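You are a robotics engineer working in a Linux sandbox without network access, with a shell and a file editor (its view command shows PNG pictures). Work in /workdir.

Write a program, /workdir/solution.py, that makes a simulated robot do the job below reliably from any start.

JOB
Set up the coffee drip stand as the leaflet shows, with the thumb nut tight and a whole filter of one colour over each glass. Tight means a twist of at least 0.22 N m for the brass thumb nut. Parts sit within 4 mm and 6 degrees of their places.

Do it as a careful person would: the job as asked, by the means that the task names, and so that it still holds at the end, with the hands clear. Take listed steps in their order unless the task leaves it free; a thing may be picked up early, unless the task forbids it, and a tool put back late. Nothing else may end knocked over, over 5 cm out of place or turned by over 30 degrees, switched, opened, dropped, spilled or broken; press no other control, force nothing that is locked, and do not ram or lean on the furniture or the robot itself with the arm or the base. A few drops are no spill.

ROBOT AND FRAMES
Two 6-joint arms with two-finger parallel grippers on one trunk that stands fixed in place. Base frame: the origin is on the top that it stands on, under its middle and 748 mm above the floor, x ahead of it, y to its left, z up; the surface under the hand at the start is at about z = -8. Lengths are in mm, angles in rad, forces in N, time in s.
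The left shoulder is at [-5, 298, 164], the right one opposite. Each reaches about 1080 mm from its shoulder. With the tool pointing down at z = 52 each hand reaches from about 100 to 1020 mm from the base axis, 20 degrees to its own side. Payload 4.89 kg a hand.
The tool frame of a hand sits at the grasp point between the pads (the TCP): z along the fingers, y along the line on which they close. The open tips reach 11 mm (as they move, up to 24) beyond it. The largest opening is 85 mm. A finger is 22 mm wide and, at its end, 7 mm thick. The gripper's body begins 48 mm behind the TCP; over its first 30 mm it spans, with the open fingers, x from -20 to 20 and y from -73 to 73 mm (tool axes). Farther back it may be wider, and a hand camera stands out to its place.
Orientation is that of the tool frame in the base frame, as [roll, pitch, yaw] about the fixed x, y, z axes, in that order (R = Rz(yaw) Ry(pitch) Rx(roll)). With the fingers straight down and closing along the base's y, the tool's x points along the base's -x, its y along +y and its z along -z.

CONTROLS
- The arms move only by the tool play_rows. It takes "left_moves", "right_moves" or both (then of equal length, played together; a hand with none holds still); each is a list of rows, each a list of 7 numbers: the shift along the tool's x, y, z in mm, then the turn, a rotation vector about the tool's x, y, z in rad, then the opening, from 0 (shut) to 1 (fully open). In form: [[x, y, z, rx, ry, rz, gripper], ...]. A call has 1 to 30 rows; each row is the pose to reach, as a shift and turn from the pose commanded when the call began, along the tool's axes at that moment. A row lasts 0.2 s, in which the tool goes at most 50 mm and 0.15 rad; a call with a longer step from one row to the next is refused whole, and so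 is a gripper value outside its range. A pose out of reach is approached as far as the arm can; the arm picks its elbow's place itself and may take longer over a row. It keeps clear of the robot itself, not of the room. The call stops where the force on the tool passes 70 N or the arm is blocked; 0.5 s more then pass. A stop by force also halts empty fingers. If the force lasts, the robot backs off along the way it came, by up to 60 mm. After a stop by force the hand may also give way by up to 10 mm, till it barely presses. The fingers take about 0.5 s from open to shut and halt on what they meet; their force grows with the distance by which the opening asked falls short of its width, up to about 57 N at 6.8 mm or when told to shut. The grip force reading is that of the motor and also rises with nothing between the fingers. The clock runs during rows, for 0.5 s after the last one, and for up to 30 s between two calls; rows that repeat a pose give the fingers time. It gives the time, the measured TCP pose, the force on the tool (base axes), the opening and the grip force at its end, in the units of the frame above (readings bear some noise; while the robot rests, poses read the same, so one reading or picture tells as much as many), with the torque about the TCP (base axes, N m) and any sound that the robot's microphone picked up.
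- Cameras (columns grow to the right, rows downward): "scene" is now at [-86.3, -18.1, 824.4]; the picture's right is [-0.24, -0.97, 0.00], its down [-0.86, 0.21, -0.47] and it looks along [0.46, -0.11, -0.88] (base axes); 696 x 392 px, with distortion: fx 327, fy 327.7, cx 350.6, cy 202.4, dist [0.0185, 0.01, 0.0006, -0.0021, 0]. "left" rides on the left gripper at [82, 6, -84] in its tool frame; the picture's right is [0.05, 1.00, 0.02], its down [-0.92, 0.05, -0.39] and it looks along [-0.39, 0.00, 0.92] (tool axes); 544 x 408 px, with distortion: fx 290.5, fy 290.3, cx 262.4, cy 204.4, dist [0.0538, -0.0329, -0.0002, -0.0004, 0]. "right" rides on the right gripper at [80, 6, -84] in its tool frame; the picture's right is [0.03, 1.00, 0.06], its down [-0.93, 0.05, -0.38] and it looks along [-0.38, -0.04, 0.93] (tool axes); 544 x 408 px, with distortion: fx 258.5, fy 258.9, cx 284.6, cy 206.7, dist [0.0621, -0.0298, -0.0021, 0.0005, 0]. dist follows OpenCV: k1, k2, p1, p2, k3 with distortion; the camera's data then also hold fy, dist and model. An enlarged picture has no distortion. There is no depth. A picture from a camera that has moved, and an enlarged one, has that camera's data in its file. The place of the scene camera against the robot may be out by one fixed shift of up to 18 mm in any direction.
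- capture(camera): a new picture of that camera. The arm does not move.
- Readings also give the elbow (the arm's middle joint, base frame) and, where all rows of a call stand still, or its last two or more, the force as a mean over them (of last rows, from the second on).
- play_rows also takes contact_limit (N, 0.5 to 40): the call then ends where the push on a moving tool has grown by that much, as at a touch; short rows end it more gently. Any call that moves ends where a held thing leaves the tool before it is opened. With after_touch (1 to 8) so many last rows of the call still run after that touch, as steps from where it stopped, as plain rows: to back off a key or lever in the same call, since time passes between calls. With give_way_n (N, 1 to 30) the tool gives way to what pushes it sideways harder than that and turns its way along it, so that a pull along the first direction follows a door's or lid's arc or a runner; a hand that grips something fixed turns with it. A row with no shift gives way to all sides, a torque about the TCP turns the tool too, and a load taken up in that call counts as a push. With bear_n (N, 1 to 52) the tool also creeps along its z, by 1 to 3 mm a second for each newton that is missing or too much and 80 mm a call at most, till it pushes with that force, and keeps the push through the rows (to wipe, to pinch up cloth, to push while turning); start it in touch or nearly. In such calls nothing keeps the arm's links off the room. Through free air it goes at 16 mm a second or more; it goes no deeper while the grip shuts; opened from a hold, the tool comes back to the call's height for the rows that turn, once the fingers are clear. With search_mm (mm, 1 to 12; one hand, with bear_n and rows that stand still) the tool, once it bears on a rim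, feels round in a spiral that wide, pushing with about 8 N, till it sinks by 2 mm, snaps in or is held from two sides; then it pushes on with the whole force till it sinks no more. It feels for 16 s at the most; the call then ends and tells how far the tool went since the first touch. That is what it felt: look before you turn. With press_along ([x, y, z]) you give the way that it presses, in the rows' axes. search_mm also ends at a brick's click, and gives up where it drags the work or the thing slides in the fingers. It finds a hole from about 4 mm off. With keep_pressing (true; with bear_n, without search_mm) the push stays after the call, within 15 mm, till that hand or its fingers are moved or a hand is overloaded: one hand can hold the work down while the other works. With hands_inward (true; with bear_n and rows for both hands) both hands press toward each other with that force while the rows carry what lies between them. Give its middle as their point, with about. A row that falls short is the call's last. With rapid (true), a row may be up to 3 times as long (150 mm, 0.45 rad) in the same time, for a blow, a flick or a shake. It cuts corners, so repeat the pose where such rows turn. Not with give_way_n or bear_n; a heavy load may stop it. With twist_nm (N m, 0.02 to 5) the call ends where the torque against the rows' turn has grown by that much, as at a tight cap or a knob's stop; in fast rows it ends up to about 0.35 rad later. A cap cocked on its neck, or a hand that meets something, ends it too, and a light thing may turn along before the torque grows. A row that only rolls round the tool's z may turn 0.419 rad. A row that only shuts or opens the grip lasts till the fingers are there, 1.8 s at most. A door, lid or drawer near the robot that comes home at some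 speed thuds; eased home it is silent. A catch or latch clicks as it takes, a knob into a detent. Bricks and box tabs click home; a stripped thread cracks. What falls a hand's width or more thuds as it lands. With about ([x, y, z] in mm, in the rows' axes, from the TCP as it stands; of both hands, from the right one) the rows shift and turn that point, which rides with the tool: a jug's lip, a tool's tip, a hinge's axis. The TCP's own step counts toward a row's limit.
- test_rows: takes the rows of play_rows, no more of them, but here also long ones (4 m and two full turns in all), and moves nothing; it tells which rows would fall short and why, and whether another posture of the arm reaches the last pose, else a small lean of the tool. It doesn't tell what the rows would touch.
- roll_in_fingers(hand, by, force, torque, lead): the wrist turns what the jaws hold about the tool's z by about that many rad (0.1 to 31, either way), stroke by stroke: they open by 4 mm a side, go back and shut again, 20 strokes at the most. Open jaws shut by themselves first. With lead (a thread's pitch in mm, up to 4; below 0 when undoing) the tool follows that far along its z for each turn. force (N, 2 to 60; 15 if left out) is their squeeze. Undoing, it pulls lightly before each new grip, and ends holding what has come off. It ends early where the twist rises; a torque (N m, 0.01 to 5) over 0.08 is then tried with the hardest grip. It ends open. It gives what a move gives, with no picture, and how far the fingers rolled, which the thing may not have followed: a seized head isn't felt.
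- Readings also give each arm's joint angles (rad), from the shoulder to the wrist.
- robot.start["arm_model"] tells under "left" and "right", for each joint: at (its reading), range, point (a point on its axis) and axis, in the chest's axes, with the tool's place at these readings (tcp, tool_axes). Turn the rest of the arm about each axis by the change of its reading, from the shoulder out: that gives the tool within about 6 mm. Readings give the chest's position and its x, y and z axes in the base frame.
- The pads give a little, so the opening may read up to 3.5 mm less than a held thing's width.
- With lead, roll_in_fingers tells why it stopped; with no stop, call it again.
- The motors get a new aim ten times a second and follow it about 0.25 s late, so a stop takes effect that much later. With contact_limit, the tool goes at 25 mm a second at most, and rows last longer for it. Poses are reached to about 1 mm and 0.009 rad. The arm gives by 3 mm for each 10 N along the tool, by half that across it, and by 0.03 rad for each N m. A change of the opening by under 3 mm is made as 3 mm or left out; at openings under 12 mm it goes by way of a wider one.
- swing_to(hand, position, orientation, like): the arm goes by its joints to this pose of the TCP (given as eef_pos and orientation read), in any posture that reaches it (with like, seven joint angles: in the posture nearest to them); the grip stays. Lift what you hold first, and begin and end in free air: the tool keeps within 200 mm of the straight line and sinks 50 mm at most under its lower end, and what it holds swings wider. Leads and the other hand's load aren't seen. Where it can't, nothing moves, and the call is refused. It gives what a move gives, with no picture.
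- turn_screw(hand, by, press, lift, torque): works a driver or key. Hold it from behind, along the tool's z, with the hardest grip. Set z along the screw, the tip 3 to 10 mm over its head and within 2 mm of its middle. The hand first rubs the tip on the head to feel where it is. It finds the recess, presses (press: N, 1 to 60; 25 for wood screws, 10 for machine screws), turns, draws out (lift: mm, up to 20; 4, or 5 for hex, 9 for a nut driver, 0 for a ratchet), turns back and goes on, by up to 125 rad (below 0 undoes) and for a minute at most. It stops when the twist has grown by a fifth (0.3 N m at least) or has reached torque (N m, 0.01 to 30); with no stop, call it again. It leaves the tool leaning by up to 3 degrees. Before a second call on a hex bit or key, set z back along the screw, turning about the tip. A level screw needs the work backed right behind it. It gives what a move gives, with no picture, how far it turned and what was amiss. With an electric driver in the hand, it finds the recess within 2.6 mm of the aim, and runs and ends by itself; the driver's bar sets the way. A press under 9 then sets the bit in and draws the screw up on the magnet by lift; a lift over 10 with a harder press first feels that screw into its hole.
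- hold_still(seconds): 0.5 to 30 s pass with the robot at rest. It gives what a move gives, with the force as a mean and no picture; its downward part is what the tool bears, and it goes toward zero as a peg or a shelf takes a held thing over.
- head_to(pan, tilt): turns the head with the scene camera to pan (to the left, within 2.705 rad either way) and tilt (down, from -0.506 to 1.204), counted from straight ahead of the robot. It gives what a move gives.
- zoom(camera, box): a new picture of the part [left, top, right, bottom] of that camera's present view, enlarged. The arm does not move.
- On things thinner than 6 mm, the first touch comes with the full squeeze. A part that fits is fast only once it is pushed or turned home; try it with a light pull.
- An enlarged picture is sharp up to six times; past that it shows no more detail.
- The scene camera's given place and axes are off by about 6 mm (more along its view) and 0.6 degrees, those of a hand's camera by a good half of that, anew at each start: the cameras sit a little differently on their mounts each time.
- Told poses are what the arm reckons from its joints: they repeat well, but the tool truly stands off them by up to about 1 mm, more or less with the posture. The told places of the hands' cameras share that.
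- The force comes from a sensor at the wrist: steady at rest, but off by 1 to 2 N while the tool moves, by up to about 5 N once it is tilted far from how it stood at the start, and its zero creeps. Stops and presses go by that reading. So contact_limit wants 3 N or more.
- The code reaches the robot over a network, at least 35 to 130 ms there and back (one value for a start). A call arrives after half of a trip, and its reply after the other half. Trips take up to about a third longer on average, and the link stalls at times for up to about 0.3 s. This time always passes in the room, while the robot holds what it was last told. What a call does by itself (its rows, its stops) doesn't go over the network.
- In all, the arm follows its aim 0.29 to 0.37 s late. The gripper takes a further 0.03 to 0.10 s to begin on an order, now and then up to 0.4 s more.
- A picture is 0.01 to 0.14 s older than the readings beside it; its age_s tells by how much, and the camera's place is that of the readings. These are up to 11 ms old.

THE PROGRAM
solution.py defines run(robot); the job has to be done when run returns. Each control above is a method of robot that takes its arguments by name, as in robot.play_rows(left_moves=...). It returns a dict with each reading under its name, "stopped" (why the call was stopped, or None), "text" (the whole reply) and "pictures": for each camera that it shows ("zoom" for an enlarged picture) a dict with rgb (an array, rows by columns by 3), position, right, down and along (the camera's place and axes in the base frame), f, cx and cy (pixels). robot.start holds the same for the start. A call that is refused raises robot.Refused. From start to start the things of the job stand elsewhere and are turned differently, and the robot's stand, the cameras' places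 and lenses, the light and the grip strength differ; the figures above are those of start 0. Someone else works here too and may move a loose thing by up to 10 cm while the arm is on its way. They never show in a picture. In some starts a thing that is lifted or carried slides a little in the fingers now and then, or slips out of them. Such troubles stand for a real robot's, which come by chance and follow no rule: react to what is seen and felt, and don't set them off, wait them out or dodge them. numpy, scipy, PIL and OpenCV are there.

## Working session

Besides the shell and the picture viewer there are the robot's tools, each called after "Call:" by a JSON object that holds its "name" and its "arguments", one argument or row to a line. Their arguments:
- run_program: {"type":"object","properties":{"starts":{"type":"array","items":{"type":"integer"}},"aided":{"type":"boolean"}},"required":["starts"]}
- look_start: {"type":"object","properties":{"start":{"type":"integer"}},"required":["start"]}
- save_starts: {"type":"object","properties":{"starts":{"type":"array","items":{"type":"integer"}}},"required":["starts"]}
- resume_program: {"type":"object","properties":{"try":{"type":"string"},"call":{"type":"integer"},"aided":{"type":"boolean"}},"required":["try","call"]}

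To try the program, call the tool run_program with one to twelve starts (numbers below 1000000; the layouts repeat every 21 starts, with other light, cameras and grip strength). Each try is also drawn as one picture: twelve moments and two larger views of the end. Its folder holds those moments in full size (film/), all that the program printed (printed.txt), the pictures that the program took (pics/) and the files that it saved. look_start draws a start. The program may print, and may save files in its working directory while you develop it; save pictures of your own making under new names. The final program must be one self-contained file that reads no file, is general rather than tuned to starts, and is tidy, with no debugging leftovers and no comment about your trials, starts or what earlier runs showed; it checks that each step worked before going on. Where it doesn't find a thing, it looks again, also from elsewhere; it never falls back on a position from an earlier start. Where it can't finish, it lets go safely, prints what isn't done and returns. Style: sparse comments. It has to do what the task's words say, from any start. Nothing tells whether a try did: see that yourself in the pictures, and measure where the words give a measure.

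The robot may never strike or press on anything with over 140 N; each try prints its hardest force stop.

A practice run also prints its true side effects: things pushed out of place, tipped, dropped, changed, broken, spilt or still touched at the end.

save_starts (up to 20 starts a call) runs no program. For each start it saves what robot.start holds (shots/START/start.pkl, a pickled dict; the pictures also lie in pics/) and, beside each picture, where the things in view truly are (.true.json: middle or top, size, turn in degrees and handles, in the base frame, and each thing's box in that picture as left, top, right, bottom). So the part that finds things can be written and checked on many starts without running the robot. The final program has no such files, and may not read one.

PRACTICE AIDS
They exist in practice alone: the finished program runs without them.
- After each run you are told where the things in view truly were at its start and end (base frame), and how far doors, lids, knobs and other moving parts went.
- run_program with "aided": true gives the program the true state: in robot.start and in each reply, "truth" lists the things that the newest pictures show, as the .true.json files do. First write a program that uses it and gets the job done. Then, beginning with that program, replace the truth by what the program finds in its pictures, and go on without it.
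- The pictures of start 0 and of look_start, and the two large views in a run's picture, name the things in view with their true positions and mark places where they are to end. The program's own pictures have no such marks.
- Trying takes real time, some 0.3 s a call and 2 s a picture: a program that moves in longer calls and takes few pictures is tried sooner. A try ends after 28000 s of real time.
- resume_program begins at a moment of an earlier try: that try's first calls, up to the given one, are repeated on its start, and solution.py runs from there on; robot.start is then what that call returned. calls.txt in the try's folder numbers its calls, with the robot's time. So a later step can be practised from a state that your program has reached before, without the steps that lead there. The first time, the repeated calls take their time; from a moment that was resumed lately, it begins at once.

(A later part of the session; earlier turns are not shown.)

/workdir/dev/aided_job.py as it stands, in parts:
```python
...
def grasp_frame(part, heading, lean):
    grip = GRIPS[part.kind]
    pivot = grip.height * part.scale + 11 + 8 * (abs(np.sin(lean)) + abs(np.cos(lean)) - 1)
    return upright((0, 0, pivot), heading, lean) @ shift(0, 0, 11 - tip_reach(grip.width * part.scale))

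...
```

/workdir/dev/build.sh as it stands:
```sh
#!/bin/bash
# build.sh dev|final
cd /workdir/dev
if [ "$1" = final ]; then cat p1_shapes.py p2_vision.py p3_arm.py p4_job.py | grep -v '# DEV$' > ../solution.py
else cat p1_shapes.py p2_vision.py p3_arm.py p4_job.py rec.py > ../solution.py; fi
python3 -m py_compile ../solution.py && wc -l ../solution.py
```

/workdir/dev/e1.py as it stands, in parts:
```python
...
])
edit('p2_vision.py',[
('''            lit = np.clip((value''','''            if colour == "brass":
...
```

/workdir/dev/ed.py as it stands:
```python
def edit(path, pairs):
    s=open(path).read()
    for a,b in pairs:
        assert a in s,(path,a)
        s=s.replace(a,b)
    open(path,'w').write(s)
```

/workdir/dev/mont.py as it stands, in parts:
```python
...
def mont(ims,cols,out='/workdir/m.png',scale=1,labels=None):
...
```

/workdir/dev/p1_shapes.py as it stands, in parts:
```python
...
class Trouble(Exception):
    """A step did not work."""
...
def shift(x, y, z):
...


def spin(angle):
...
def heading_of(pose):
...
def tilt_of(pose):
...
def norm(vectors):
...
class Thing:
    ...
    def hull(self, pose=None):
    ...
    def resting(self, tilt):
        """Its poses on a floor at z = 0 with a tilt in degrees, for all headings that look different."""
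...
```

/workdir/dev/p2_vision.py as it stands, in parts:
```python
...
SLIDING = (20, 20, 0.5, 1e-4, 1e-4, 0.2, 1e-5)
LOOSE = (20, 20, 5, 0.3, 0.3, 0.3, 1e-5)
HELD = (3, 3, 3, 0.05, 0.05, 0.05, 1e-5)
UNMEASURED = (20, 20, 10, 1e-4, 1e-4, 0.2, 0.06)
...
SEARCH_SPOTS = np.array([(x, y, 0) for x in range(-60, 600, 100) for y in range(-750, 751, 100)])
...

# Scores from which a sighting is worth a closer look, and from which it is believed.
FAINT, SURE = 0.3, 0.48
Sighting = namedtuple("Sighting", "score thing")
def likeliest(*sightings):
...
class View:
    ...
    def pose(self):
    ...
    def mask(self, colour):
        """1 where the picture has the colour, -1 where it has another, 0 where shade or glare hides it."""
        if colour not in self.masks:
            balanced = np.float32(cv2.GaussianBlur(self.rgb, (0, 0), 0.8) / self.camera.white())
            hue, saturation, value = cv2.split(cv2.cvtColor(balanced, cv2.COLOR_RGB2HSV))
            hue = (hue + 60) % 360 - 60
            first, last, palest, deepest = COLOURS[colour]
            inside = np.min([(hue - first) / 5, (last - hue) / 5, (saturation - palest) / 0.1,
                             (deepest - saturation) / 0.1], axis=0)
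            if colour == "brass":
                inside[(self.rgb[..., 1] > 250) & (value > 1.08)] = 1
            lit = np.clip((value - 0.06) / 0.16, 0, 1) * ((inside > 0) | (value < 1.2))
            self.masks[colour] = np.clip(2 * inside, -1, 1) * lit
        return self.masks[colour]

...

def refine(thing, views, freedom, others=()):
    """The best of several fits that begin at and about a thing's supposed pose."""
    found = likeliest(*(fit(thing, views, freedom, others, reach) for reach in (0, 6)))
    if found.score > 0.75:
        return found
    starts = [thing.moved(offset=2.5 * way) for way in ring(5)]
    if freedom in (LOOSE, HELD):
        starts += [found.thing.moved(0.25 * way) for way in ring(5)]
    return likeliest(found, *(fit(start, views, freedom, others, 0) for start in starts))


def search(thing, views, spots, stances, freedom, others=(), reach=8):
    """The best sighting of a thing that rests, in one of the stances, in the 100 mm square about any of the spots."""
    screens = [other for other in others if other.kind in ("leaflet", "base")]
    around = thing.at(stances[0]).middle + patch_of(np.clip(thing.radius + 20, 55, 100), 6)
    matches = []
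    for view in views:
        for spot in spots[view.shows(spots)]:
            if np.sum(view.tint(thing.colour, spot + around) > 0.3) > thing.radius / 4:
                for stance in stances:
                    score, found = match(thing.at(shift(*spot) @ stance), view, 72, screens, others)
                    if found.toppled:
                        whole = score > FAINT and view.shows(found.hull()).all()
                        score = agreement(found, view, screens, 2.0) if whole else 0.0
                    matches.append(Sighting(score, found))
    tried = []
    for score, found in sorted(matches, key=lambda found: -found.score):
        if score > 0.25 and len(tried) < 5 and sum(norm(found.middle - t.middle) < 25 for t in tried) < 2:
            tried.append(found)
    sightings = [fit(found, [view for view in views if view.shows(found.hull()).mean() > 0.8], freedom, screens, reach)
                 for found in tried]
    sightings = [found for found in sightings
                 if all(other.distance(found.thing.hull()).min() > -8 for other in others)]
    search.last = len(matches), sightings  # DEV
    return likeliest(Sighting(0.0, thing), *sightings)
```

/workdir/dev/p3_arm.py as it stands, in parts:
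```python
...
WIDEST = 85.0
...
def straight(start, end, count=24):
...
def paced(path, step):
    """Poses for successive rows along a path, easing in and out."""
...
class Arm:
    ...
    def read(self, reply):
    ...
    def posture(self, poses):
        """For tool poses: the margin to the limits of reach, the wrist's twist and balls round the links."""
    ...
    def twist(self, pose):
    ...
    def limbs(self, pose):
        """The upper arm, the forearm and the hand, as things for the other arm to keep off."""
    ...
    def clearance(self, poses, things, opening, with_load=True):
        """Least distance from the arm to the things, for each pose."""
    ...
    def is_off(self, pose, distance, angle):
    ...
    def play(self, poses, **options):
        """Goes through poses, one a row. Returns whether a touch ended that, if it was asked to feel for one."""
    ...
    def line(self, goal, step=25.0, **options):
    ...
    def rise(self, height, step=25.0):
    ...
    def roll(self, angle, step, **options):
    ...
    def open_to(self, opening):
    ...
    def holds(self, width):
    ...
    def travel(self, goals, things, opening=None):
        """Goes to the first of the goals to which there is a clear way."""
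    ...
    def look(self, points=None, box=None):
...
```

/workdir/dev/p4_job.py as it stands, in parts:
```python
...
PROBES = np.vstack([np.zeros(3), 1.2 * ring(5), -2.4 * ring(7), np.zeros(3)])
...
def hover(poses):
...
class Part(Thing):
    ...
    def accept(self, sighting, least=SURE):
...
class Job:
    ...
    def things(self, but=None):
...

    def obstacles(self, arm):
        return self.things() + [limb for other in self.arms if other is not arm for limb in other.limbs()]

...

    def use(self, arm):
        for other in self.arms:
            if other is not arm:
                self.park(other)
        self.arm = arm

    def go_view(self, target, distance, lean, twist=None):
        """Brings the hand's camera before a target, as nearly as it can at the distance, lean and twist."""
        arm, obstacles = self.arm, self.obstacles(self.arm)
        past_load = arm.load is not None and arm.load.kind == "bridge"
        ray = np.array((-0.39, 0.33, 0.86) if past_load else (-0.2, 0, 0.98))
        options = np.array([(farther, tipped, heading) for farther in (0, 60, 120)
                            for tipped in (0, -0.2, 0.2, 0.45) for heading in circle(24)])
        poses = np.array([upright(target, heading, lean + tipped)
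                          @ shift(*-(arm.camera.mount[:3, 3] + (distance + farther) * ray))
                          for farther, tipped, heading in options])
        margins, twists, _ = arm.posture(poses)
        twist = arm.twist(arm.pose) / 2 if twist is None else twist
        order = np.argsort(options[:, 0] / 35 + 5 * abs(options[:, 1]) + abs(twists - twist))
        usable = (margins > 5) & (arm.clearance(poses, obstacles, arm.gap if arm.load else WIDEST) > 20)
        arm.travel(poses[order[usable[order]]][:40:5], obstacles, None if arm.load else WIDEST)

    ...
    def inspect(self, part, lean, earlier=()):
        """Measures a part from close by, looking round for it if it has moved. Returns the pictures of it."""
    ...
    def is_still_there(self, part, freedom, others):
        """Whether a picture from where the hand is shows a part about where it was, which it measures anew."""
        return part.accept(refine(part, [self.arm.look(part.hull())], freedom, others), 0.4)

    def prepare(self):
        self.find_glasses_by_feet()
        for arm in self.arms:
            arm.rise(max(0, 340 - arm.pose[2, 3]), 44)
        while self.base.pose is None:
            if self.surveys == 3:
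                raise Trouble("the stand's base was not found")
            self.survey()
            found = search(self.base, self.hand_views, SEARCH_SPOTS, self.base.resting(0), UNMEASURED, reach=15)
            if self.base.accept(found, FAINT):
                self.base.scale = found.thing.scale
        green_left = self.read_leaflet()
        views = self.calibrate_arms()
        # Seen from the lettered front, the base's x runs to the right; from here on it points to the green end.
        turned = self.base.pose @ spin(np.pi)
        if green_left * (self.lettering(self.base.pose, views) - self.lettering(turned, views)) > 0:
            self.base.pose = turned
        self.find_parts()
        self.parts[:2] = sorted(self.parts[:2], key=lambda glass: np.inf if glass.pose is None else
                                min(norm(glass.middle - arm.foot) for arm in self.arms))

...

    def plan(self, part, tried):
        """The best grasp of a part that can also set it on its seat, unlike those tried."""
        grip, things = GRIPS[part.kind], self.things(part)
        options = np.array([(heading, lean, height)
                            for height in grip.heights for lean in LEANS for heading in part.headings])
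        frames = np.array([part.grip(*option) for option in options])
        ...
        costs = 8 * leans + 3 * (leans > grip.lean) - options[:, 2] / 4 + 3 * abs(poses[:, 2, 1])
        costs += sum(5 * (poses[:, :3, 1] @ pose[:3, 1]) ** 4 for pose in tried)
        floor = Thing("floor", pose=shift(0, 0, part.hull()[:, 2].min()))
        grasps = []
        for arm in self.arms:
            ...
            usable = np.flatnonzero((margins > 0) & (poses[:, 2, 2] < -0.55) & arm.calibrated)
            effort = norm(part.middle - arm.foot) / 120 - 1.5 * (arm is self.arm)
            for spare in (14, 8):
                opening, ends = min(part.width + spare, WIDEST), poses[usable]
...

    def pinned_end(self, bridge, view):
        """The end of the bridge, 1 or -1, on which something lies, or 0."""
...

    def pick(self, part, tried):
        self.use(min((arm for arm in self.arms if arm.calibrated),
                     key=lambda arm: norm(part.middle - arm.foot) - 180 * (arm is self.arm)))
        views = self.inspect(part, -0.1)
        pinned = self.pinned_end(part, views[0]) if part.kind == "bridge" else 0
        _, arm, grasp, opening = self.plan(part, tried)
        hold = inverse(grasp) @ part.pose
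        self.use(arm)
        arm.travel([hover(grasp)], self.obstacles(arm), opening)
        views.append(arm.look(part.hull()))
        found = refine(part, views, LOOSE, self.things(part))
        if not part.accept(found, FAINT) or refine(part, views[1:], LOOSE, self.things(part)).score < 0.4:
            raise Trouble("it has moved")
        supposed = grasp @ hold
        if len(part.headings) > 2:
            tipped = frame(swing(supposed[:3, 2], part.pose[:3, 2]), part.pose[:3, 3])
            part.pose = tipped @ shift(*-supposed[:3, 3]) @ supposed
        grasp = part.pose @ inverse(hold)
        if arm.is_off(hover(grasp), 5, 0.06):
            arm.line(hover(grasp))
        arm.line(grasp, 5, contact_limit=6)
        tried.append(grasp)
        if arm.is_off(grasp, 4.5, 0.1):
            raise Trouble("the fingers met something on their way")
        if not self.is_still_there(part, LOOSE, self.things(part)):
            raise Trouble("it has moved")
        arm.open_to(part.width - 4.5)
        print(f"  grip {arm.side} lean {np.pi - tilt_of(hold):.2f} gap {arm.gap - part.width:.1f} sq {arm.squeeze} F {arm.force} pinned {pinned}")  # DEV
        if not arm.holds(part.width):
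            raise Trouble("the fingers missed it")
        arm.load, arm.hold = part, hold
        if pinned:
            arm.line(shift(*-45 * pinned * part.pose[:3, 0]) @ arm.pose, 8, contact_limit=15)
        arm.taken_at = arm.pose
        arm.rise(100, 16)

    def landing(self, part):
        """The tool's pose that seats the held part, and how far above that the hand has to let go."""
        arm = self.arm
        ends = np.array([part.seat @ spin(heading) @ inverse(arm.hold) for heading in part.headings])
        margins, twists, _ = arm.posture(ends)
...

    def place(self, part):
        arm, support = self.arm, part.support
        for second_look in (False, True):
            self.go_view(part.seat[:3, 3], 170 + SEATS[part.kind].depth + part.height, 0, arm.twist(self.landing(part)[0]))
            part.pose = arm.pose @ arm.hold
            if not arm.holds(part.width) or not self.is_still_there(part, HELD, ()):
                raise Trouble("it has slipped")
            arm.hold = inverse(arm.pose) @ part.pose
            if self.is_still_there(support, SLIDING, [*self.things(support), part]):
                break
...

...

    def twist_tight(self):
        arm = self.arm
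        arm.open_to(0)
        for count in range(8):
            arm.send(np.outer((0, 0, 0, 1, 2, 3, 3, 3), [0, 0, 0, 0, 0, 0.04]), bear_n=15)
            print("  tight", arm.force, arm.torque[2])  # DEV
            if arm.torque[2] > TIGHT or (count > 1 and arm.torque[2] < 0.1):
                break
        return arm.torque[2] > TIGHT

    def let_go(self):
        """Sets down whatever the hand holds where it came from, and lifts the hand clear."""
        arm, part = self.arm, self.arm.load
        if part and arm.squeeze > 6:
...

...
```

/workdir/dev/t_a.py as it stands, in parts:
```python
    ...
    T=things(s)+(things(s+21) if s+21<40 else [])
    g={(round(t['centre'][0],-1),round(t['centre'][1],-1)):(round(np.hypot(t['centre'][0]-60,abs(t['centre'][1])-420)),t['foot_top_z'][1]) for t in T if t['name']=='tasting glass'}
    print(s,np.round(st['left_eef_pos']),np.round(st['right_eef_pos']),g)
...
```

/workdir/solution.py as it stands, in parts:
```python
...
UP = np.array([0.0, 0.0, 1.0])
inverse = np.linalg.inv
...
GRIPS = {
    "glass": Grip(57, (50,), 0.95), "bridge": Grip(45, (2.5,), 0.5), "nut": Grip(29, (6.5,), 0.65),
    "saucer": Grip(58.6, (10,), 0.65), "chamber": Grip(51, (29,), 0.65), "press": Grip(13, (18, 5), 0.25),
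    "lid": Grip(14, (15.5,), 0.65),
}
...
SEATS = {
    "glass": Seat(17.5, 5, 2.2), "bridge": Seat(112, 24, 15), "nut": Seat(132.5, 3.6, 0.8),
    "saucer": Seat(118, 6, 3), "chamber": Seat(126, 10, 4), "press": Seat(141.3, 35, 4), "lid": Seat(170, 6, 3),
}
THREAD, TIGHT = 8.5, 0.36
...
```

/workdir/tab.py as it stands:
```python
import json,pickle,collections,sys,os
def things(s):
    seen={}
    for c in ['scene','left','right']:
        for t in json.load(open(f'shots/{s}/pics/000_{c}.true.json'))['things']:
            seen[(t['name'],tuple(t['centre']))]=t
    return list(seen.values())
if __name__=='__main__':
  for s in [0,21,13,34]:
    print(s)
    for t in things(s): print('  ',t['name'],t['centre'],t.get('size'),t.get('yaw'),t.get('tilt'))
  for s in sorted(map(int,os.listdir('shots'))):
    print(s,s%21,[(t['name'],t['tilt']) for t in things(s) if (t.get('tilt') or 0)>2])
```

View /workdir/m.png

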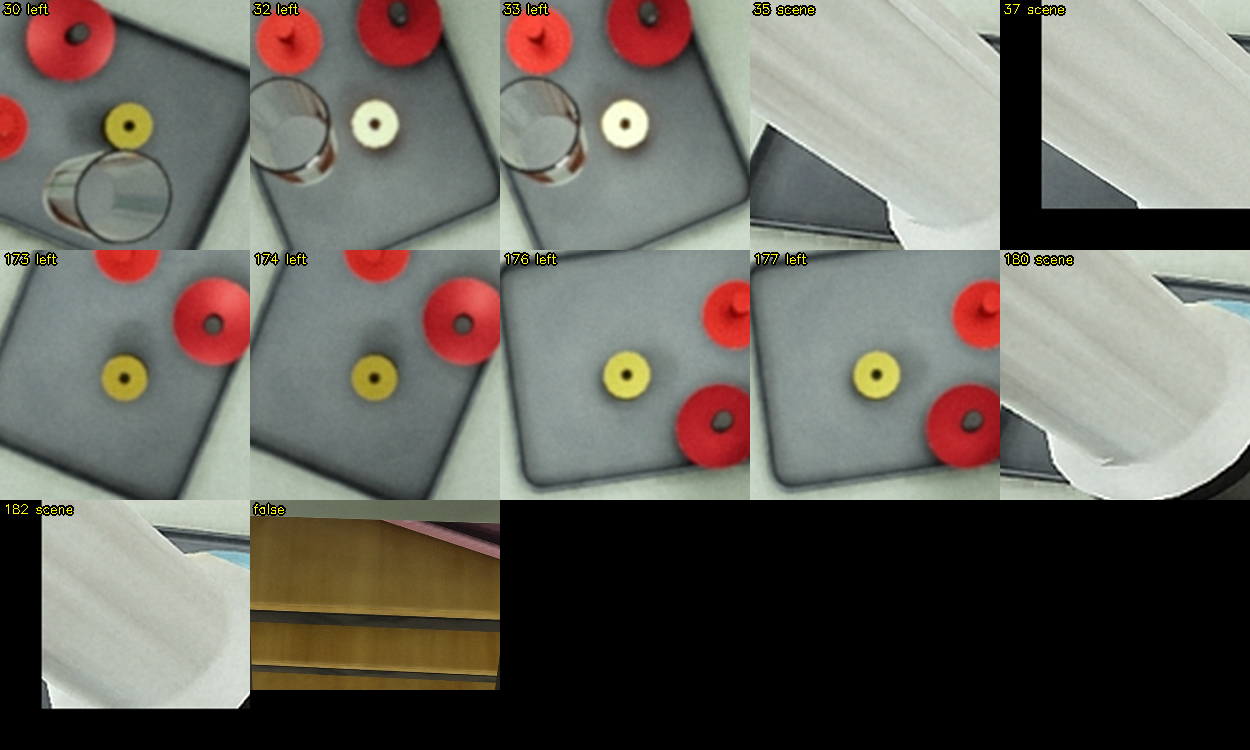

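```bash
cd /workdir/dev; cat > e3.py <<'E'
from ed import edit
edit('p2_vision.py',[('''            if colour == "brass":
                inside[(self.rgb[..., 1] > 250) & (value > 1.08)] = 1
''','''            if colour == "brass":
                inside = np.maximum(inside, np.where(saturation < palest + 0.1, 10 * (value - 1.08), -1))
''')])
s=open('p4_job.py').read()
def cut(s,a,b,new):
    i=s.index(a); j=s.index(b,i); return s[:i]+new+s[j:]
s=cut(s,'    def obstacles','    def use(','''    def other(self, arm):
        return self.arms[arm is self.arms[0]]

    def obstacles(self, arm):
        return self.things() + self.other(arm).limbs(self.other(arm).pose)

    def park(self, arm):
        """Swings an arm out to its side, as far as there is a way."""
        if arm.sign * arm.pose[1, 3] < 750:
            obstacles = self.obstacles(arm)
            arm.travel(arm.rests[arm.clearance(arm.rests, obstacles, WIDEST) > 25], obstacles, WIDEST)

''')
s=cut(s,'    def use(','    def go_view','''    def use(self, arm):
        self.park(self.other(arm))
        self.arm = arm

''')
s=cut(s,'    def pick(','    def place(','''    def pick(self, part, tried):
        self.use(min((arm for arm in self.arms if arm.calibrated), key=lambda arm: self.effort(arm, part)))
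        views = self.inspect(part, -0.1)
        pinned = self.pinned_end(part, views[0]) if part.kind == "bridge" else 0
        tried.append(self.plan(part, tried))
        _, arm, grasp, opening = tried[-1]
        hold = inverse(grasp) @ part.pose
        self.use(arm)
        arm.travel([hover(grasp)], self.obstacles(arm), opening)
        views.append(arm.look(part.hull()))
        found = refine(part, views, LOOSE, self.things(part))
        if not part.accept(found, FAINT) or refine(part, views[1:], LOOSE, self.things(part)).score < STILL:
            raise Trouble("it has moved")
        grasp = part.pose @ inverse(hold)
        if arm.is_off(hover(grasp), 5, 0.06):
            arm.line(hover(grasp))
        arm.line(grasp, 5, contact_limit=6)
        if arm.is_off(grasp, 4.5, 0.1):
            raise Trouble("the fingers met something on their way")
        if not self.is_still_there(part, LOOSE, self.things(part)):
            raise Trouble("it has moved")
        arm.open_to(part.width - 4.5)
        print(f"  grip {arm.side} lean {np.pi - tilt_of(hold):.2f} gap {arm.gap - part.width:.1f} sq {arm.squeeze} F {arm.force} pinned {pinned}")  # DEV
        if not arm.holds(part.width):
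            raise Trouble("the fingers missed it")
        arm.load, arm.hold, arm.taken_at = part, hold, arm.pose
        if pinned:
            arm.line(shift(*-45 * pinned * part.pose[:3, 0]) @ arm.pose, 8, contact_limit=15)
            arm.taken_at = arm.pose
        arm.rise(100, 16)

    def landing(self, part):
        """The tool's pose that seats the held part, and how far above that the hand has to let go."""
        arm = self.arm
        ends = np.array([part.seat @ spin(heading) @ inverse(arm.hold) for heading in part.headings])
        margins, twists, _ = arm.posture(ends)
        margins = np.minimum(margins, arm.posture(shift(0, 0, 60) @ ends)[0])
        for drop in np.arange(0, SEATS[part.kind].depth * part.scale, 2):
            gaps = arm.clearance(shift(0, 0, drop) @ ends, self.obstacles(arm), part.width + 6, with_load=False)
            usable = (margins > 0) & (gaps > 2)
            if usable.any():
                merits = np.minimum(gaps, 12) / 2 - abs(twists - arm.twist(arm.pose))
                return ends[usable][merits[usable].argmax()], drop
        raise Trouble("the hand cannot seat it as it is held")

    def measure_hold(self, part):
        """Sees anew how a part sits in the fingers."""
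        arm = self.arm
        part.pose = arm.pose @ arm.hold
        if not arm.holds(part.width) or not self.is_still_there(part, HELD, self.things()):
            raise Trouble("it has slipped")
        arm.hold = inverse(arm.pose) @ part.pose

    def feel_in(self, part, end, drop):
        """Lowers the held part, at places round the supposed one, till it sinks into its seat."""
        arm, seat, rim = self.arm, SEATS[part.kind], -np.inf
        target = end @ arm.hold
        for probe in PROBES:
            self.measure_hold(part)
            end = target @ inverse(arm.hold)
            start, bottom = (shift(*(probe + z * UP)) @ end for z in (arm.pose[2, 3] - end[2, 3], drop or -6))
            touched = arm.play(paced(straight(start, bottom), 3), contact_limit=4)
            height = arm.pose[2, 3] - end[2, 3]
            print(f"  touch {touched} {height:.1f} drop {drop} at {(arm.pose - end)[:2, 3].round(1)}")  # DEV
            if not touched and not self.is_still_there(part.support, SLIDING, self.things(part.support)):
                break
            if height < max(seat.slack + drop, rim - 0.6 * seat.depth):
                return
            if height < seat.depth + 4:
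                rim = max(rim, height)
            arm.rise(8)
        raise Trouble("it does not go into its seat")

''')
s=cut(s,'    def twist_tight','    def let_go','''    def twist_tight(self):
        """Turns on in small steps till the torque, averaged as it trembles, stays high. False if it stays low."""
        arm, torques = self.arm, np.zeros(8)
        arm.open_to(arm.opening - 3)
        for count in range(60):
            arm.roll(0.03 * (torques[-1] < TIGHT + 0.05), 0.1, bear_n=14, keep_pressing=True)
            torques = np.r_[torques[1:], arm.torque[2]]
            print("  tight", arm.force, round(heading_of(arm.pose), 2), arm.torque[2])  # DEV
            if torques.mean() > TIGHT or (count > 12 and torques.mean() < 0.1):
                break
        return torques.mean() > TIGHT

''')
open('p4_job.py','w').write(s)
edit('p4_job.py',[
('''            self.go_view(part.seat[:3, 3], 170 + SEATS[part.kind].depth + part.height, 0, arm.twist(self.landing(part)[0]))
            part.pose = arm.pose @ arm.hold
            if not arm.holds(part.width) or not self.is_still_there(part, HELD, ()):
                raise Trouble("it has slipped")
            arm.hold = inverse(arm.pose) @ part.pose
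''','''            end, _ = self.landing(part)
            self.go_view(part.seat[:3, 3], 170 + SEATS[part.kind].depth + part.height, 0, arm.twist(end))
            self.measure_hold(part)
'''),
('''            found = search(self.base, self.hand_views, SEARCH_SPOTS, self.base.resting(0), UNMEASURED, reach=15)
''','''            found = likeliest(*(search(self.base, [view], SEARCH_SPOTS, self.base.resting(0), UNMEASURED)
                                for view in self.hand_views + self.scene_views))
'''),
('freedom, others), 0.4)','freedom, others), STILL)'),
('''    def plan(self, part, tried):''','''    def effort(self, arm, part):
        return norm(part.middle - arm.foot) / 120 - 1.2 * (arm is self.arm)

    def plan(self, part, tried):'''),
('''        grip, things = GRIPS[part.kind], self.things(part)
''','''        grip = GRIPS[part.kind]
'''),
('''        costs += sum(5 * (poses[:, :3, 1] @ pose[:3, 1]) ** 4 for pose in tried)
''','''        costs += sum(5 * (poses[:, :3, 1] @ grasp.pose[:3, 1]) ** 4 for grasp in tried)
'''),
('''            effort = norm(part.middle - arm.foot) / 120 - 1.5 * (arm is self.arm)
''','''            things = self.things(part) + self.other(arm).limbs(self.other(arm).rests[0])
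            effort = self.effort(arm, part) + sum(grasp.arm is arm for grasp in tried) ** 2
'''),
])
edit('p2_vision.py',[
('''# Scores from which a sighting is worth a closer look, and from which it is believed.
FAINT, SURE = 0.3, 0.48''','''# Scores from which a sighting is worth a closer look, bears out an earlier one, and is believed by itself.
FAINT, STILL, SURE = 0.3, 0.4, 0.48'''),
('freedom, others=(), reach=8):','freedom, others=()):'),
('freedom, screens, reach)','freedom, screens, 8)'),
])
E
python3 e3.py; python3 t_d.py; cd ..; python3 - <<'E'
from tab import *
import numpy as np, collections
D=collections.defaultdict(list)
for s in range(21):
    T=things(s)+things(s+21 if s<19 else s)
    kit=[t for t in T if 'phin' in t['name'] or 'glass' in t['name'] or 'nut' in t['name'] or 'bridge' in t['name']]
    seen=set()
    for t in T:
        if t not in kit and 'tray' not in t['name'] and 'leaflet' not in t['name'] and t['name'] not in seen:
            seen.add(t['name'])
            top=t.get('top_z') or t['foot_top_z'][1]
            D[t['name']].append((s,[int(x) for x in t['centre'][:2]],int(top),int(min(np.hypot(*np.subtract(t['centre'],k['centre'])[:2]) for k in kit))))
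for k,v in D.items(): print(k,len(v),'top',max(x[2] for x in v),'nearest',sorted(v,key=lambda x:x[3])[:3])
E
```

```text
[(np.float64(0.78), array([317., 603.,  10.])), (np.float64(0.78), array([317., 603.,  10.])), (np.float64(0.08), array([-100.,   88.,    8.])), (np.float64(0.29), array([ 570., -614.,    7.])), (np.float64(0.18), array([599., 692.,   8.]))]
[(np.float64(0.08), array([395., 243.,  10.])), (np.float64(0.08), array([395., 243.,  10.])), (np.float64(0.57), array([316., 606.,  14.])), (np.float64(0.44), array([  56., -533.,   14.])), (np.float64(0.22), array([317., 610.,   9.]))]
['  find_parts brass nut 0.56 [ 153.8 -617.6   11.1] tilt 90 ', '  find_parts brass nut 0.79 [317.1 603.5  11.2] tilt 9 d [ -43.6 1169.6    2.7]']
yellow t-shirt 10 top 119 nearest [(13, [593, 701], 113, 198), (19, [626, 292], 114, 289), (12, [571, 641], 111, 299)]
teal shorts 8 top 114 nearest [(10, [594, -307], 106, 306), (16, [731, -487], 111, 307), (17, [615, -289], 114, 321)]
```

```bash
cd /workdir; python3 - <<'E'
import sys; sys.path.insert(0,'dev')
from mont import *
mont([cv2.imread(f'shots/{s}/pics/000_scene.png')[20:330] for s in range(21)],4,scale=0.62,labels=list(range(21)))
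E
```

```text
(no output)
```

View /workdir/m.png

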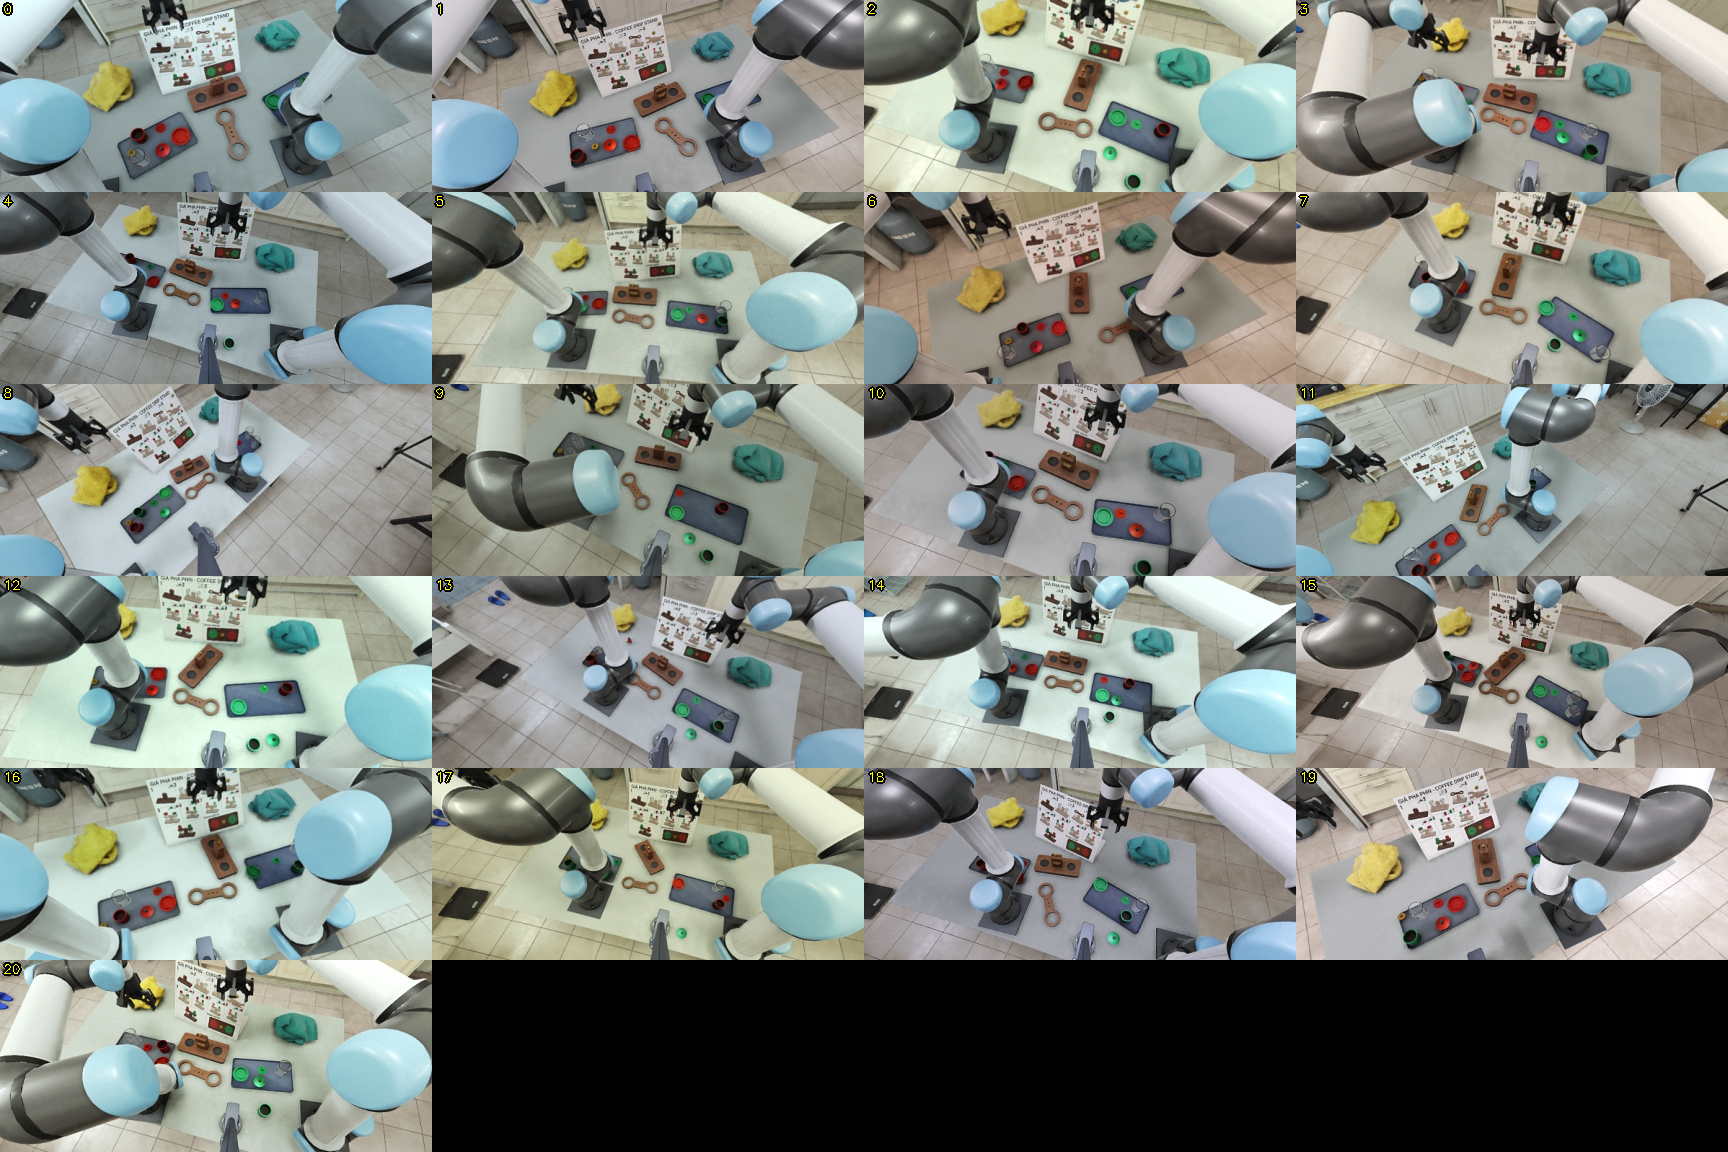

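```bash
cd /workdir; dev/build.sh dev
```

```text
1452 ../solution.py
```

Call:
{"name": "run_program", "arguments": {
  "starts": [118,13,6,15]
}}

```text
start 118: the program ran to its end; ended at 681 s after 462 calls; force stops 0; side effects: none; picture: runs/020_start118/film.png
truly, at the start (base frame, mm): phin stand base middle [392.0, 225.0, 64.0], turned -99.0 degrees; filter bridge middle [224.0, 261.0, 0.0], turned -95.0 degrees; green phin saucer middle [209.0, -12.0, 7.0], turned 171.0 degrees; green phin chamber middle [216.0, -201.0, 23.0], turned -89.0 degrees; green phin press middle [308.0, -57.0, 11.0], turned 20.0 degrees; green phin lid middle [115.0, -107.0, 8.0], turned 147.0 degrees; tasting glass middle [278.0, 615.0, 40.0], turned -88.0 degrees; red phin saucer middle [224.0, 419.0, 18.0], turned -86.0 degrees; red phin chamber middle [188.0, 635.0, 26.0], turned -20.0 degrees; red phin press middle [368.0, 514.0, 7.0], turned -87.0 degrees; tasting glass middle [285.0, -217.0, 36.0], turned -92.0 degrees; brass thumb nut middle [233.0, 672.0, 7.0], turned -177.0 degrees; drip stand leaflet middle [642.0, 184.0, 126.0], turned -82.0 degrees
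truly, at the end (base frame, mm): phin stand base middle [392.0, 225.0, 64.0], turned -99.0 degrees; filter bridge middle [392.0, 226.0, 115.0], turned -99.0 degrees; green phin saucer middle [406.0, 305.0, 124.0], turned -134.0 degrees; green phin chamber middle [406.0, 305.0, 149.0], turned -97.0 degrees; green phin press middle [405.0, 306.0, 153.0], turned 26.0 degrees; green phin lid middle [115.0, -107.0, 8.0], turned 147.0 degrees; tasting glass middle [380.0, 146.0, 50.0], turned 143.0 degrees; red phin saucer middle [379.0, 147.0, 124.0], turned -144.0 degrees; red phin chamber middle [379.0, 147.0, 149.0], turned -135.0 degrees; red phin press middle [368.0, 514.0, 7.0], turned -87.0 degrees; tasting glass middle [405.0, 305.0, 50.0], turned -53.0 degrees; brass thumb nut middle [392.0, 225.0, 130.0], turned -29.0 degrees

start 13: the program ran to its end; ended at 667 s after 417 calls; force stops 0; side effects: none; picture: runs/020_start13/film.png
truly, at the start (base frame, mm): phin stand base middle [392.0, 225.0, 64.0], turned -99.0 degrees; filter bridge middle [224.0, 261.0, 0.0], turned -95.0 degrees; green phin saucer middle [209.0, -12.0, 7.0], turned 171.0 degrees; green phin chamber middle [216.0, -201.0, 23.0], turned -89.0 degrees; green phin press middle [308.0, -57.0, 11.0], turned 20.0 degrees; green phin lid middle [115.0, -107.0, 8.0], turned 147.0 degrees; tasting glass middle [284.0, 673.0, 29.0], turned -164.0 degrees; red phin chamber middle [188.0, 636.0, 26.0], turned -20.0 degrees; red phin press middle [462.0, 539.0, 7.0], turned -163.0 degrees; tasting glass middle [285.0, -217.0, 36.0], turned -92.0 degrees; brass thumb nut middle [233.0, 670.0, 7.0], turned -177.0 degrees; drip stand leaflet middle [642.0, 184.0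, 126.0], turned -82.0 degrees; yellow t-shirt middle [593.0, 701.0, 40.0], its own corners (two of the hem, then the upper outer ends) [[665.0, 652.0, -5.0], [639.0, 713.0, -5.0], [575.0, 813.0, -5.0], [673.0, 733.0, -5.0]], the middle of its top edge [598.0, 756.0, 65.0], 12% lying open; navy parts tray middle [259.0, -124.0, -1.0], turned -89.0 degrees; teal shorts middle [640.0, -233.0, 27.0], its own corners (two of the hem, then the upper outer ends) [[594.0, -224.0, -5.0], [610.0, -354.0, -5.0], [714.0, -347.0, -1.0], [732.0, -198.0, -4.0]], the middle of its top edge [665.0, -307.0, -5.0], 18% lying open
truly, at the end (base frame, mm): phin stand base middle [392.0, 225.0, 64.0], turned -99.0 degrees; filter bridge middle [224.0, 261.0, 0.0], turned -95.0 degrees; green phin saucer middle [209.0, -12.0, 7.0], turned 171.0 degrees; green phin chamber middle [216.0, -201.0, 23.0], turned -89.0 degrees; green phin press middle [308.0, -57.0, 11.0], turned 20.0 degrees; green phin lid middle [115.0, -107.0, 8.0], turned 147.0 degrees; tasting glass middle [284.0, 673.0, 29.0], turned -164.0 degrees; red phin saucer middle [223.0, 420.0, 18.0], turned -86.0 degrees; red phin chamber middle [188.0, 636.0, 26.0], turned -20.0 degrees; red phin press middle [462.0, 539.0, 7.0], turned -163.0 degrees; tasting glass middle [405.0, 305.0, 50.0], turned -55.0 degrees; brass thumb nut middle [233.0, 670.0, 7.0], turned -177.0 degrees

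start 6: the program ran to its end; ended at 646 s after 453 calls; force stops 0; side effects: none; picture: runs/020_start6/film.png
truly, at the start (base frame, mm): phin stand base middle [433.0, -146.0, 59.0], turned 167.0 degrees; filter bridge middle [185.0, -295.0, 0.0], turned -80.0 degrees; red phin saucer middle [259.0, -4.0, 8.0], turned -146.0 degrees; red phin chamber middle [286.0, 156.0, 22.0], turned 180.0 degrees; red phin press middle [287.0, 78.0, 11.0], turned 80.0 degrees; red phin lid middle [194.0, 113.0, 12.0], turned 89.0 degrees; tasting glass middle [187.0, 232.0, 34.0], turned 6.0 degrees; green phin saucer middle [365.0, -428.0, 7.0], turned -102.0 degrees; green phin chamber middle [330.0, -580.0, 22.0], turned 64.0 degrees; green phin press middle [295.0, -413.0, 11.0], turned 65.0 degrees; green phin lid middle [242.0, -509.0, 8.0], turned -166.0 degrees; tasting glass middle [426.0, -636.0, 34.0], turned 153.0 degrees; brass thumb nut middle [248.0, 229.0, 6.0], turned 73.0 degrees; yellow t-shirt middle [555.0, 337.0, 41.0], its own corners (two of the hem, then the upper outer ends) [[633.0, 299.0, -4.0], [599.0, 355.0, -5.0], [521.0, 445.0, -5.0], [629.0, 380.0, -5.0]], the middle of its top edge [552.0, 393.0, 66.0], 12% lying open; navy parts tray middle [360.0, -528.0, 1.0], turned -80.0 degrees; drip stand leaflet middle [680.0, -128.0, 127.0], turned -79.0 degrees
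truly, at the end (base frame, mm): phin stand base middle [432.0, -146.0, 59.0], turned 167.0 degrees; filter bridge middle [432.0, -146.0, 107.0], turned 168.0 degrees; red phin saucer middle [506.0, -162.0, 116.0], turned 179.0 degrees; red phin chamber middle [506.0, -163.0, 139.0], turned 167.0 degrees; red phin lid middle [506.0, -163.0, 170.0], turned 84.0 degrees; tasting glass middle [359.0, -130.0, 47.0], turned -112.0 degrees; green phin saucer middle [360.0, -131.0, 116.0], turned -43.0 degrees; green phin chamber middle [361.0, -131.0, 139.0], turned 141.0 degrees; green phin lid middle [361.0, -131.0, 170.0], turned -74.0 degrees; brass thumb nut middle [432.0, -146.0, 121.0], turned 166.0 degrees

start 15: the program ran to its end; ended at 670 s after 446 calls; force stops 0; side effects: none; picture: runs/020_start15/film.png
truly, at the start (base frame, mm): phin stand base middle [390.0, 140.0, 72.0], turned 145.0 degrees; filter bridge middle [207.0, 152.0, 6.0], turned -104.0 degrees; red phin saucer middle [282.0, 358.0, 13.0], turned -59.0 degrees; red phin chamber middle [316.0, 501.0, 30.0], turned 131.0 degrees; red phin press middle [343.0, 420.0, 18.0], turned 176.0 degrees; red phin lid middle [360.0, 341.0, 19.0], turned -55.0 degrees; tasting glass middle [127.0, -268.0, 44.0], turned 18.0 degrees; green phin saucer middle [242.0, -91.0, 13.0], turned -19.0 degrees; green phin chamber middle [393.0, 512.0, 30.0], turned -168.0 degrees; green phin press middle [244.0, -179.0, 18.0], turned 128.0 degrees; green phin lid middle [-42.0, -117.0, 14.0], turned -10.0 degrees; tasting glass middle [205.0, -276.0, 44.0], turned -137.0 degrees; brass thumb nut middle [285.0, 449.0, 12.0], turned 11.0 degrees; drip stand leaflet middle [638.0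, 64.0, 132.0], turned -99.0 degrees; navy parts tray middle [202.0, -190.0, 5.0], turned -115.0 degrees
truly, at the end (base frame, mm): phin stand base middle [389.0, 141.0, 72.0], turned 145.0 degrees; filter bridge middle [389.0, 140.0, 125.0], turned -35.0 degrees; red phin saucer middle [458.0, 91.0, 135.0], turned -109.0 degrees; red phin chamber middle [458.0, 91.0, 161.0], turned 65.0 degrees; red phin press middle [457.0, 91.0, 164.0], turned 122.0 degrees; red phin lid middle [458.0, 91.0, 196.0], turned -90.0 degrees; tasting glass middle [457.0, 92.0, 58.0], turned -91.0 degrees; green phin saucer middle [321.0, 189.0, 135.0], turned 1.0 degrees; green phin chamber middle [321.0, 189.0, 161.0], turned 142.0 degrees; green phin lid middle [322.0, 189.0, 196.0], turned -44.0 degrees; tasting glass middle [321.0, 189.0, 58.0], turned -97.0 degrees; brass thumb nut middle [389.0, 141.0, 140.0], turned -26.0 degrees
```

```bash
cd /workdir; python3 dev/summ.py 020 | cut -c1-330 | head -120
```

```text
== 020_start6 453 t=646.1 real=958 | cal ['0.67', '0.71'] strokes 8 tight ['-0.04', '0.19', '0.24', '0.24', '-0.14', '0.27', '0.22', '0.52', '0.13', '0.2', '0.42', '0.1', '0.56', '0.24', '0.44', '0.18', '0.35', '0.35', '0.57', '0.16'] drops ['12.0', '12.0'] maxlean 0.60 | The drip stand is set up.
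    157 t=242 brass nut #0   sits [-0.  -0.3 -0.2] tilt 0.08
== 020_start13 417 t=666.7 real=1606 | cal ['0.75', '0.7'] strokes 0 tight [] drops [] maxlean 0.00 | Stopped, as the clear glass could not be fitted. Not done: clear glass, wooden bridge, brass nut, green saucer, red saucer, green chamber, red chamber
     find_parts red chamber 0.54 [187.9 636.6  27.1] tilt 3
     find_parts red press 0.53 [462.4 542.2   5. ] tilt 119
    106 inspect clear glass 0.00 LOW [584.7 347.1  24.3] tilt 88 d [0. 0. 0.]
    106 inspect clear glass 0.12 LOW [425.9 474.7  35.3] tilt 10 d [-158.7  127.5   11.1]
    106 inspect clear glass 0.00 LOW [584.7 347.1  24.3] tilt 88 d [0. 0. 0.]
    106 inspect clear glass 0.04 LOW [579.2 178.2  24.2] tilt 97 d [-1.4  1.7  0. ]
    106 inspect clear glass 0.09 LOW [519.  294.6  35.5] tilt 6 d [-61.6 118.1  11.3]
    106 inspect clear glass 0.02 LOW [579.9 175.4  24.2] tilt 96 d [-0.7 -1.1 -0. ]
    106 inspect clear glass 0.22 LOW [386.5  60.2  36.9] tilt 2 d [-194.2 -116.3   12.7]
    106 clear glass: it is not where it was
    127 inspect clear glass 0.09 LOW [195.9  15.4  26.9] tilt 73 d [1.2 1.9 2.1]
    127 inspect clear glass 0.30 LOW [272.9   3.2  35.3] tilt 3 d [ 78.1 -10.3  10.4]
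    127 inspect clear glass 0.00 LOW [194.7  13.5  24.8] tilt 87 d [0. 0. 0.]
    127 inspect clear glass 0.23 LOW [256.7 -19.3  36.1] tilt 5 d [ 62.  -32.8  11.3]
    127 inspect clear glass 0.11 LOW [198.1   4.   21.8] tilt 87 d [ 3.4 -9.6 -3.1]
    127 inspect clear glass 0.24 LOW [285.6  17.9  36.4] tilt 2 d [90.9  4.4 11.6]
    127 inspect clear glass 0.06 LOW [198.1  12.   24.2] tilt 71 d [ 3.4 -1.5 -0.7]
    127 inspect clear glass 0.25 LOW [272.1   7.2  34.4] tilt 3 d [77.4 -6.4  9.5]
    127 clear glass: it is not where it was
    187 inspect clear glass 0.09 LOW [196.1  11.6  25.5] tilt 73 d [ 3.7 -1.9 -0.5]
    187 inspect clear glass 0.25 LOW [270.9  13.8  37.4] tilt 2 d [78.5  0.3 11.3]
    187 inspect clear glass 0.15 LOW [197.2   7.   27. ] tilt 89 d [ 4.8 -6.5  0.9]
    187 inspect clear glass 0.28 LOW [ 255.9 -149.7   37.5] tilt 1 d [  63.5 -163.2   11.5]
    187 inspect clear glass 0.02 LOW [190.8  11.9  25.9] tilt 70 d [-1.6 -1.6 -0.1]
    187 inspect clear glass 0.22 LOW [214.4 118.3  34.1] tilt 4 d [ 22.  104.8   8.1]
    187 inspect clear glass 0.10 LOW [188.8   2.3  25.5] tilt 89 d [ -3.6 -11.2  -0.6]
    187 inspect clear glass 0.23 LOW [270.2  16.4  37.6] tilt 2 d [77.9  2.9 11.6]
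    187 clear glass: it is not where it was
    245 find_parts red chamber 0.54 [188.  636.5  27. ] tilt 3 d [-0.3 -0.9  1.5]
    245 find_parts red press 0.54 [462.3 541.9   5.4] tilt 119 d [14.4 -2.  -0.7]
    245 inspect clear glass 0.05 LOW [198.   14.4  24.8] tilt 69 d [ 2.8  0.7 -0.5]
    245 inspect clear glass 0.25 LOW [273.8   1.2  35.9] tilt 1 d [ 78.6 -12.5  10.7]
    245 inspect clear glass 0.00 LOW [195.2  13.7  25.2] tilt 87 d [0. 0. 0.]
    245 inspect clear glass 0.23 LOW [261.  -16.3  33.5] tilt 3 d [ 65.8 -29.9   8.3]
    245 inspect clear glass 0.10 LOW [197.9   4.2  22.5] tilt 87 d [ 2.7 -9.4 -2.7]
    245 inspect clear glass 0.24 LOW [285.6  18.4  35.3] tilt 1 d [90.5  4.8 10. ]
    245 inspect clear glass 0.04 LOW [198.   13.   24.5] tilt 68 d [ 2.8 -0.6 -0.7]
    245 inspect clear glass 0.27 LOW [208.3 116.4  33.5] tilt 4 d [ 13.1 102.7   8.2]
    245 clear glass: it is not where it was
    299 inspect clear glass 0.10 LOW [197.4  10.8  25.3] tilt 75 d [ 2.4 -2.8 -0.2]
    299 inspect clear glass 0.26 LOW [271.2  14.1  37.1] tilt 2 d [76.3  0.5 11.6]
    299 inspect clear glass 0.27 LOW [197.3  14.1  25.8] tilt 87 d [2.4 0.6 0.3]
    299 inspect clear glass 0.28 LOW [ 258.9 -152.1   36. ] tilt 3 d [  63.9 -165.7   10.5]
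    299 inspect clear glass 0.02 LOW [194.   13.3  25.7] tilt 69 d [-0.9 -0.3  0.2]
    299 inspect clear glass 0.29 LOW [212.6 119.1  34.5] tilt 5 d [ 17.7 105.5   9. ]
    299 inspect clear glass 0.12 LOW [193.3   3.4  25. ] tilt 86 d [ -1.6 -10.2  -0.5]
    299 inspect clear glass 0.21 LOW [ 414.7 -155.8   36.6] tilt 7 d [ 219.8 -169.3   11.1]
    299 clear glass: it is not where it was
    356 find_parts red press 0.48 [462.7 541.3   6. ] tilt 121 d [14.8 -2.5 -0.2]
    356 inspect clear glass 0.06 LOW [193.2  14.4  26.8] tilt 73 d [0.2 0.9 1.1]
    356 inspect clear glass 0.27 LOW [273.1  -0.3  35. ] tilt 3 d [ 80.2 -13.9   9.3]
    356 inspect clear glass 0.00 LOW [193.   13.6  25.7] tilt 87 d [0. 0. 0.]
    356 inspect clear glass 0.22 LOW [257.8 -14.8  34.5] tilt 3 d [ 64.9 -28.3   8.8]
    356 inspect clear glass 0.10 LOW [200.5   7.7  20.6] tilt 86 d [ 7.6 -5.8 -5.1]
    356 inspect clear glass 0.19 LOW [210.6 -81.4  37.2] tilt 5 d [ 17.6 -94.9  11.5]
    356 inspect clear glass 0.05 LOW [192.4  14.1  25.8] tilt 73 d [-0.6  0.5  0.1]
    356 inspect clear glass 0.28 LOW [204.6 120.   32.5] tilt 1 d [ 11.6 106.4   6.7]
    356 clear glass: it is not where it was
== 020_start15 446 t=669.7 real=965 | cal ['0.68', '0.7'] strokes 8 tight ['0.11', '0.08', '0.15', '0.08', '0.22', '0.12', '0.37', '0.29', '0.48', '-0.04', '0.29', '0.61', '0.21', '0.64'] drops ['14.0', '14.0'] maxlean 0.33 | The drip stand is set up.
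    154 t=242 brass nut #0   sits [-0.1  0.  -0.8] tilt 0.08
== 020_start118 462 t=681.1 real=1002 | cal ['0.77', '0.68'] strokes 8 tight ['0.19', '0.33', '0.38', '0.44', '0.33', '0.48', '0.38', '0.48'] drops ['14.0'] maxlean 0.46 | Stopped, as the red press could not be fitted. Not done: red press, green lid, red lid.
    134 t=212 wooden bridge #0   grip left lean 0.33 gap -1.2 sq 16.0 F [ 0.5 -0.6 -0.2] pinned 1
    161 t=255 brass nut #0   sits [ 0.3 -0.2 -0.1] tilt 0.08
    351 pick? green press 0.00 LOW [308.2 -57.3  11.5] tilt 0 d [0. 0. 0.]
    351 green press: it has moved
    360 inspect green press 0.00 LOW [308.2 -57.3  11.5] tilt 0 d [0. 0. 0.]
    391 red press: no hand can get at it
    398 red press: no hand can get at it
    402 red press: no hand can get at it
    406 red press: no hand can get at it
    451 red press: no hand can get at it
    455 red press: no hand can get at it
```

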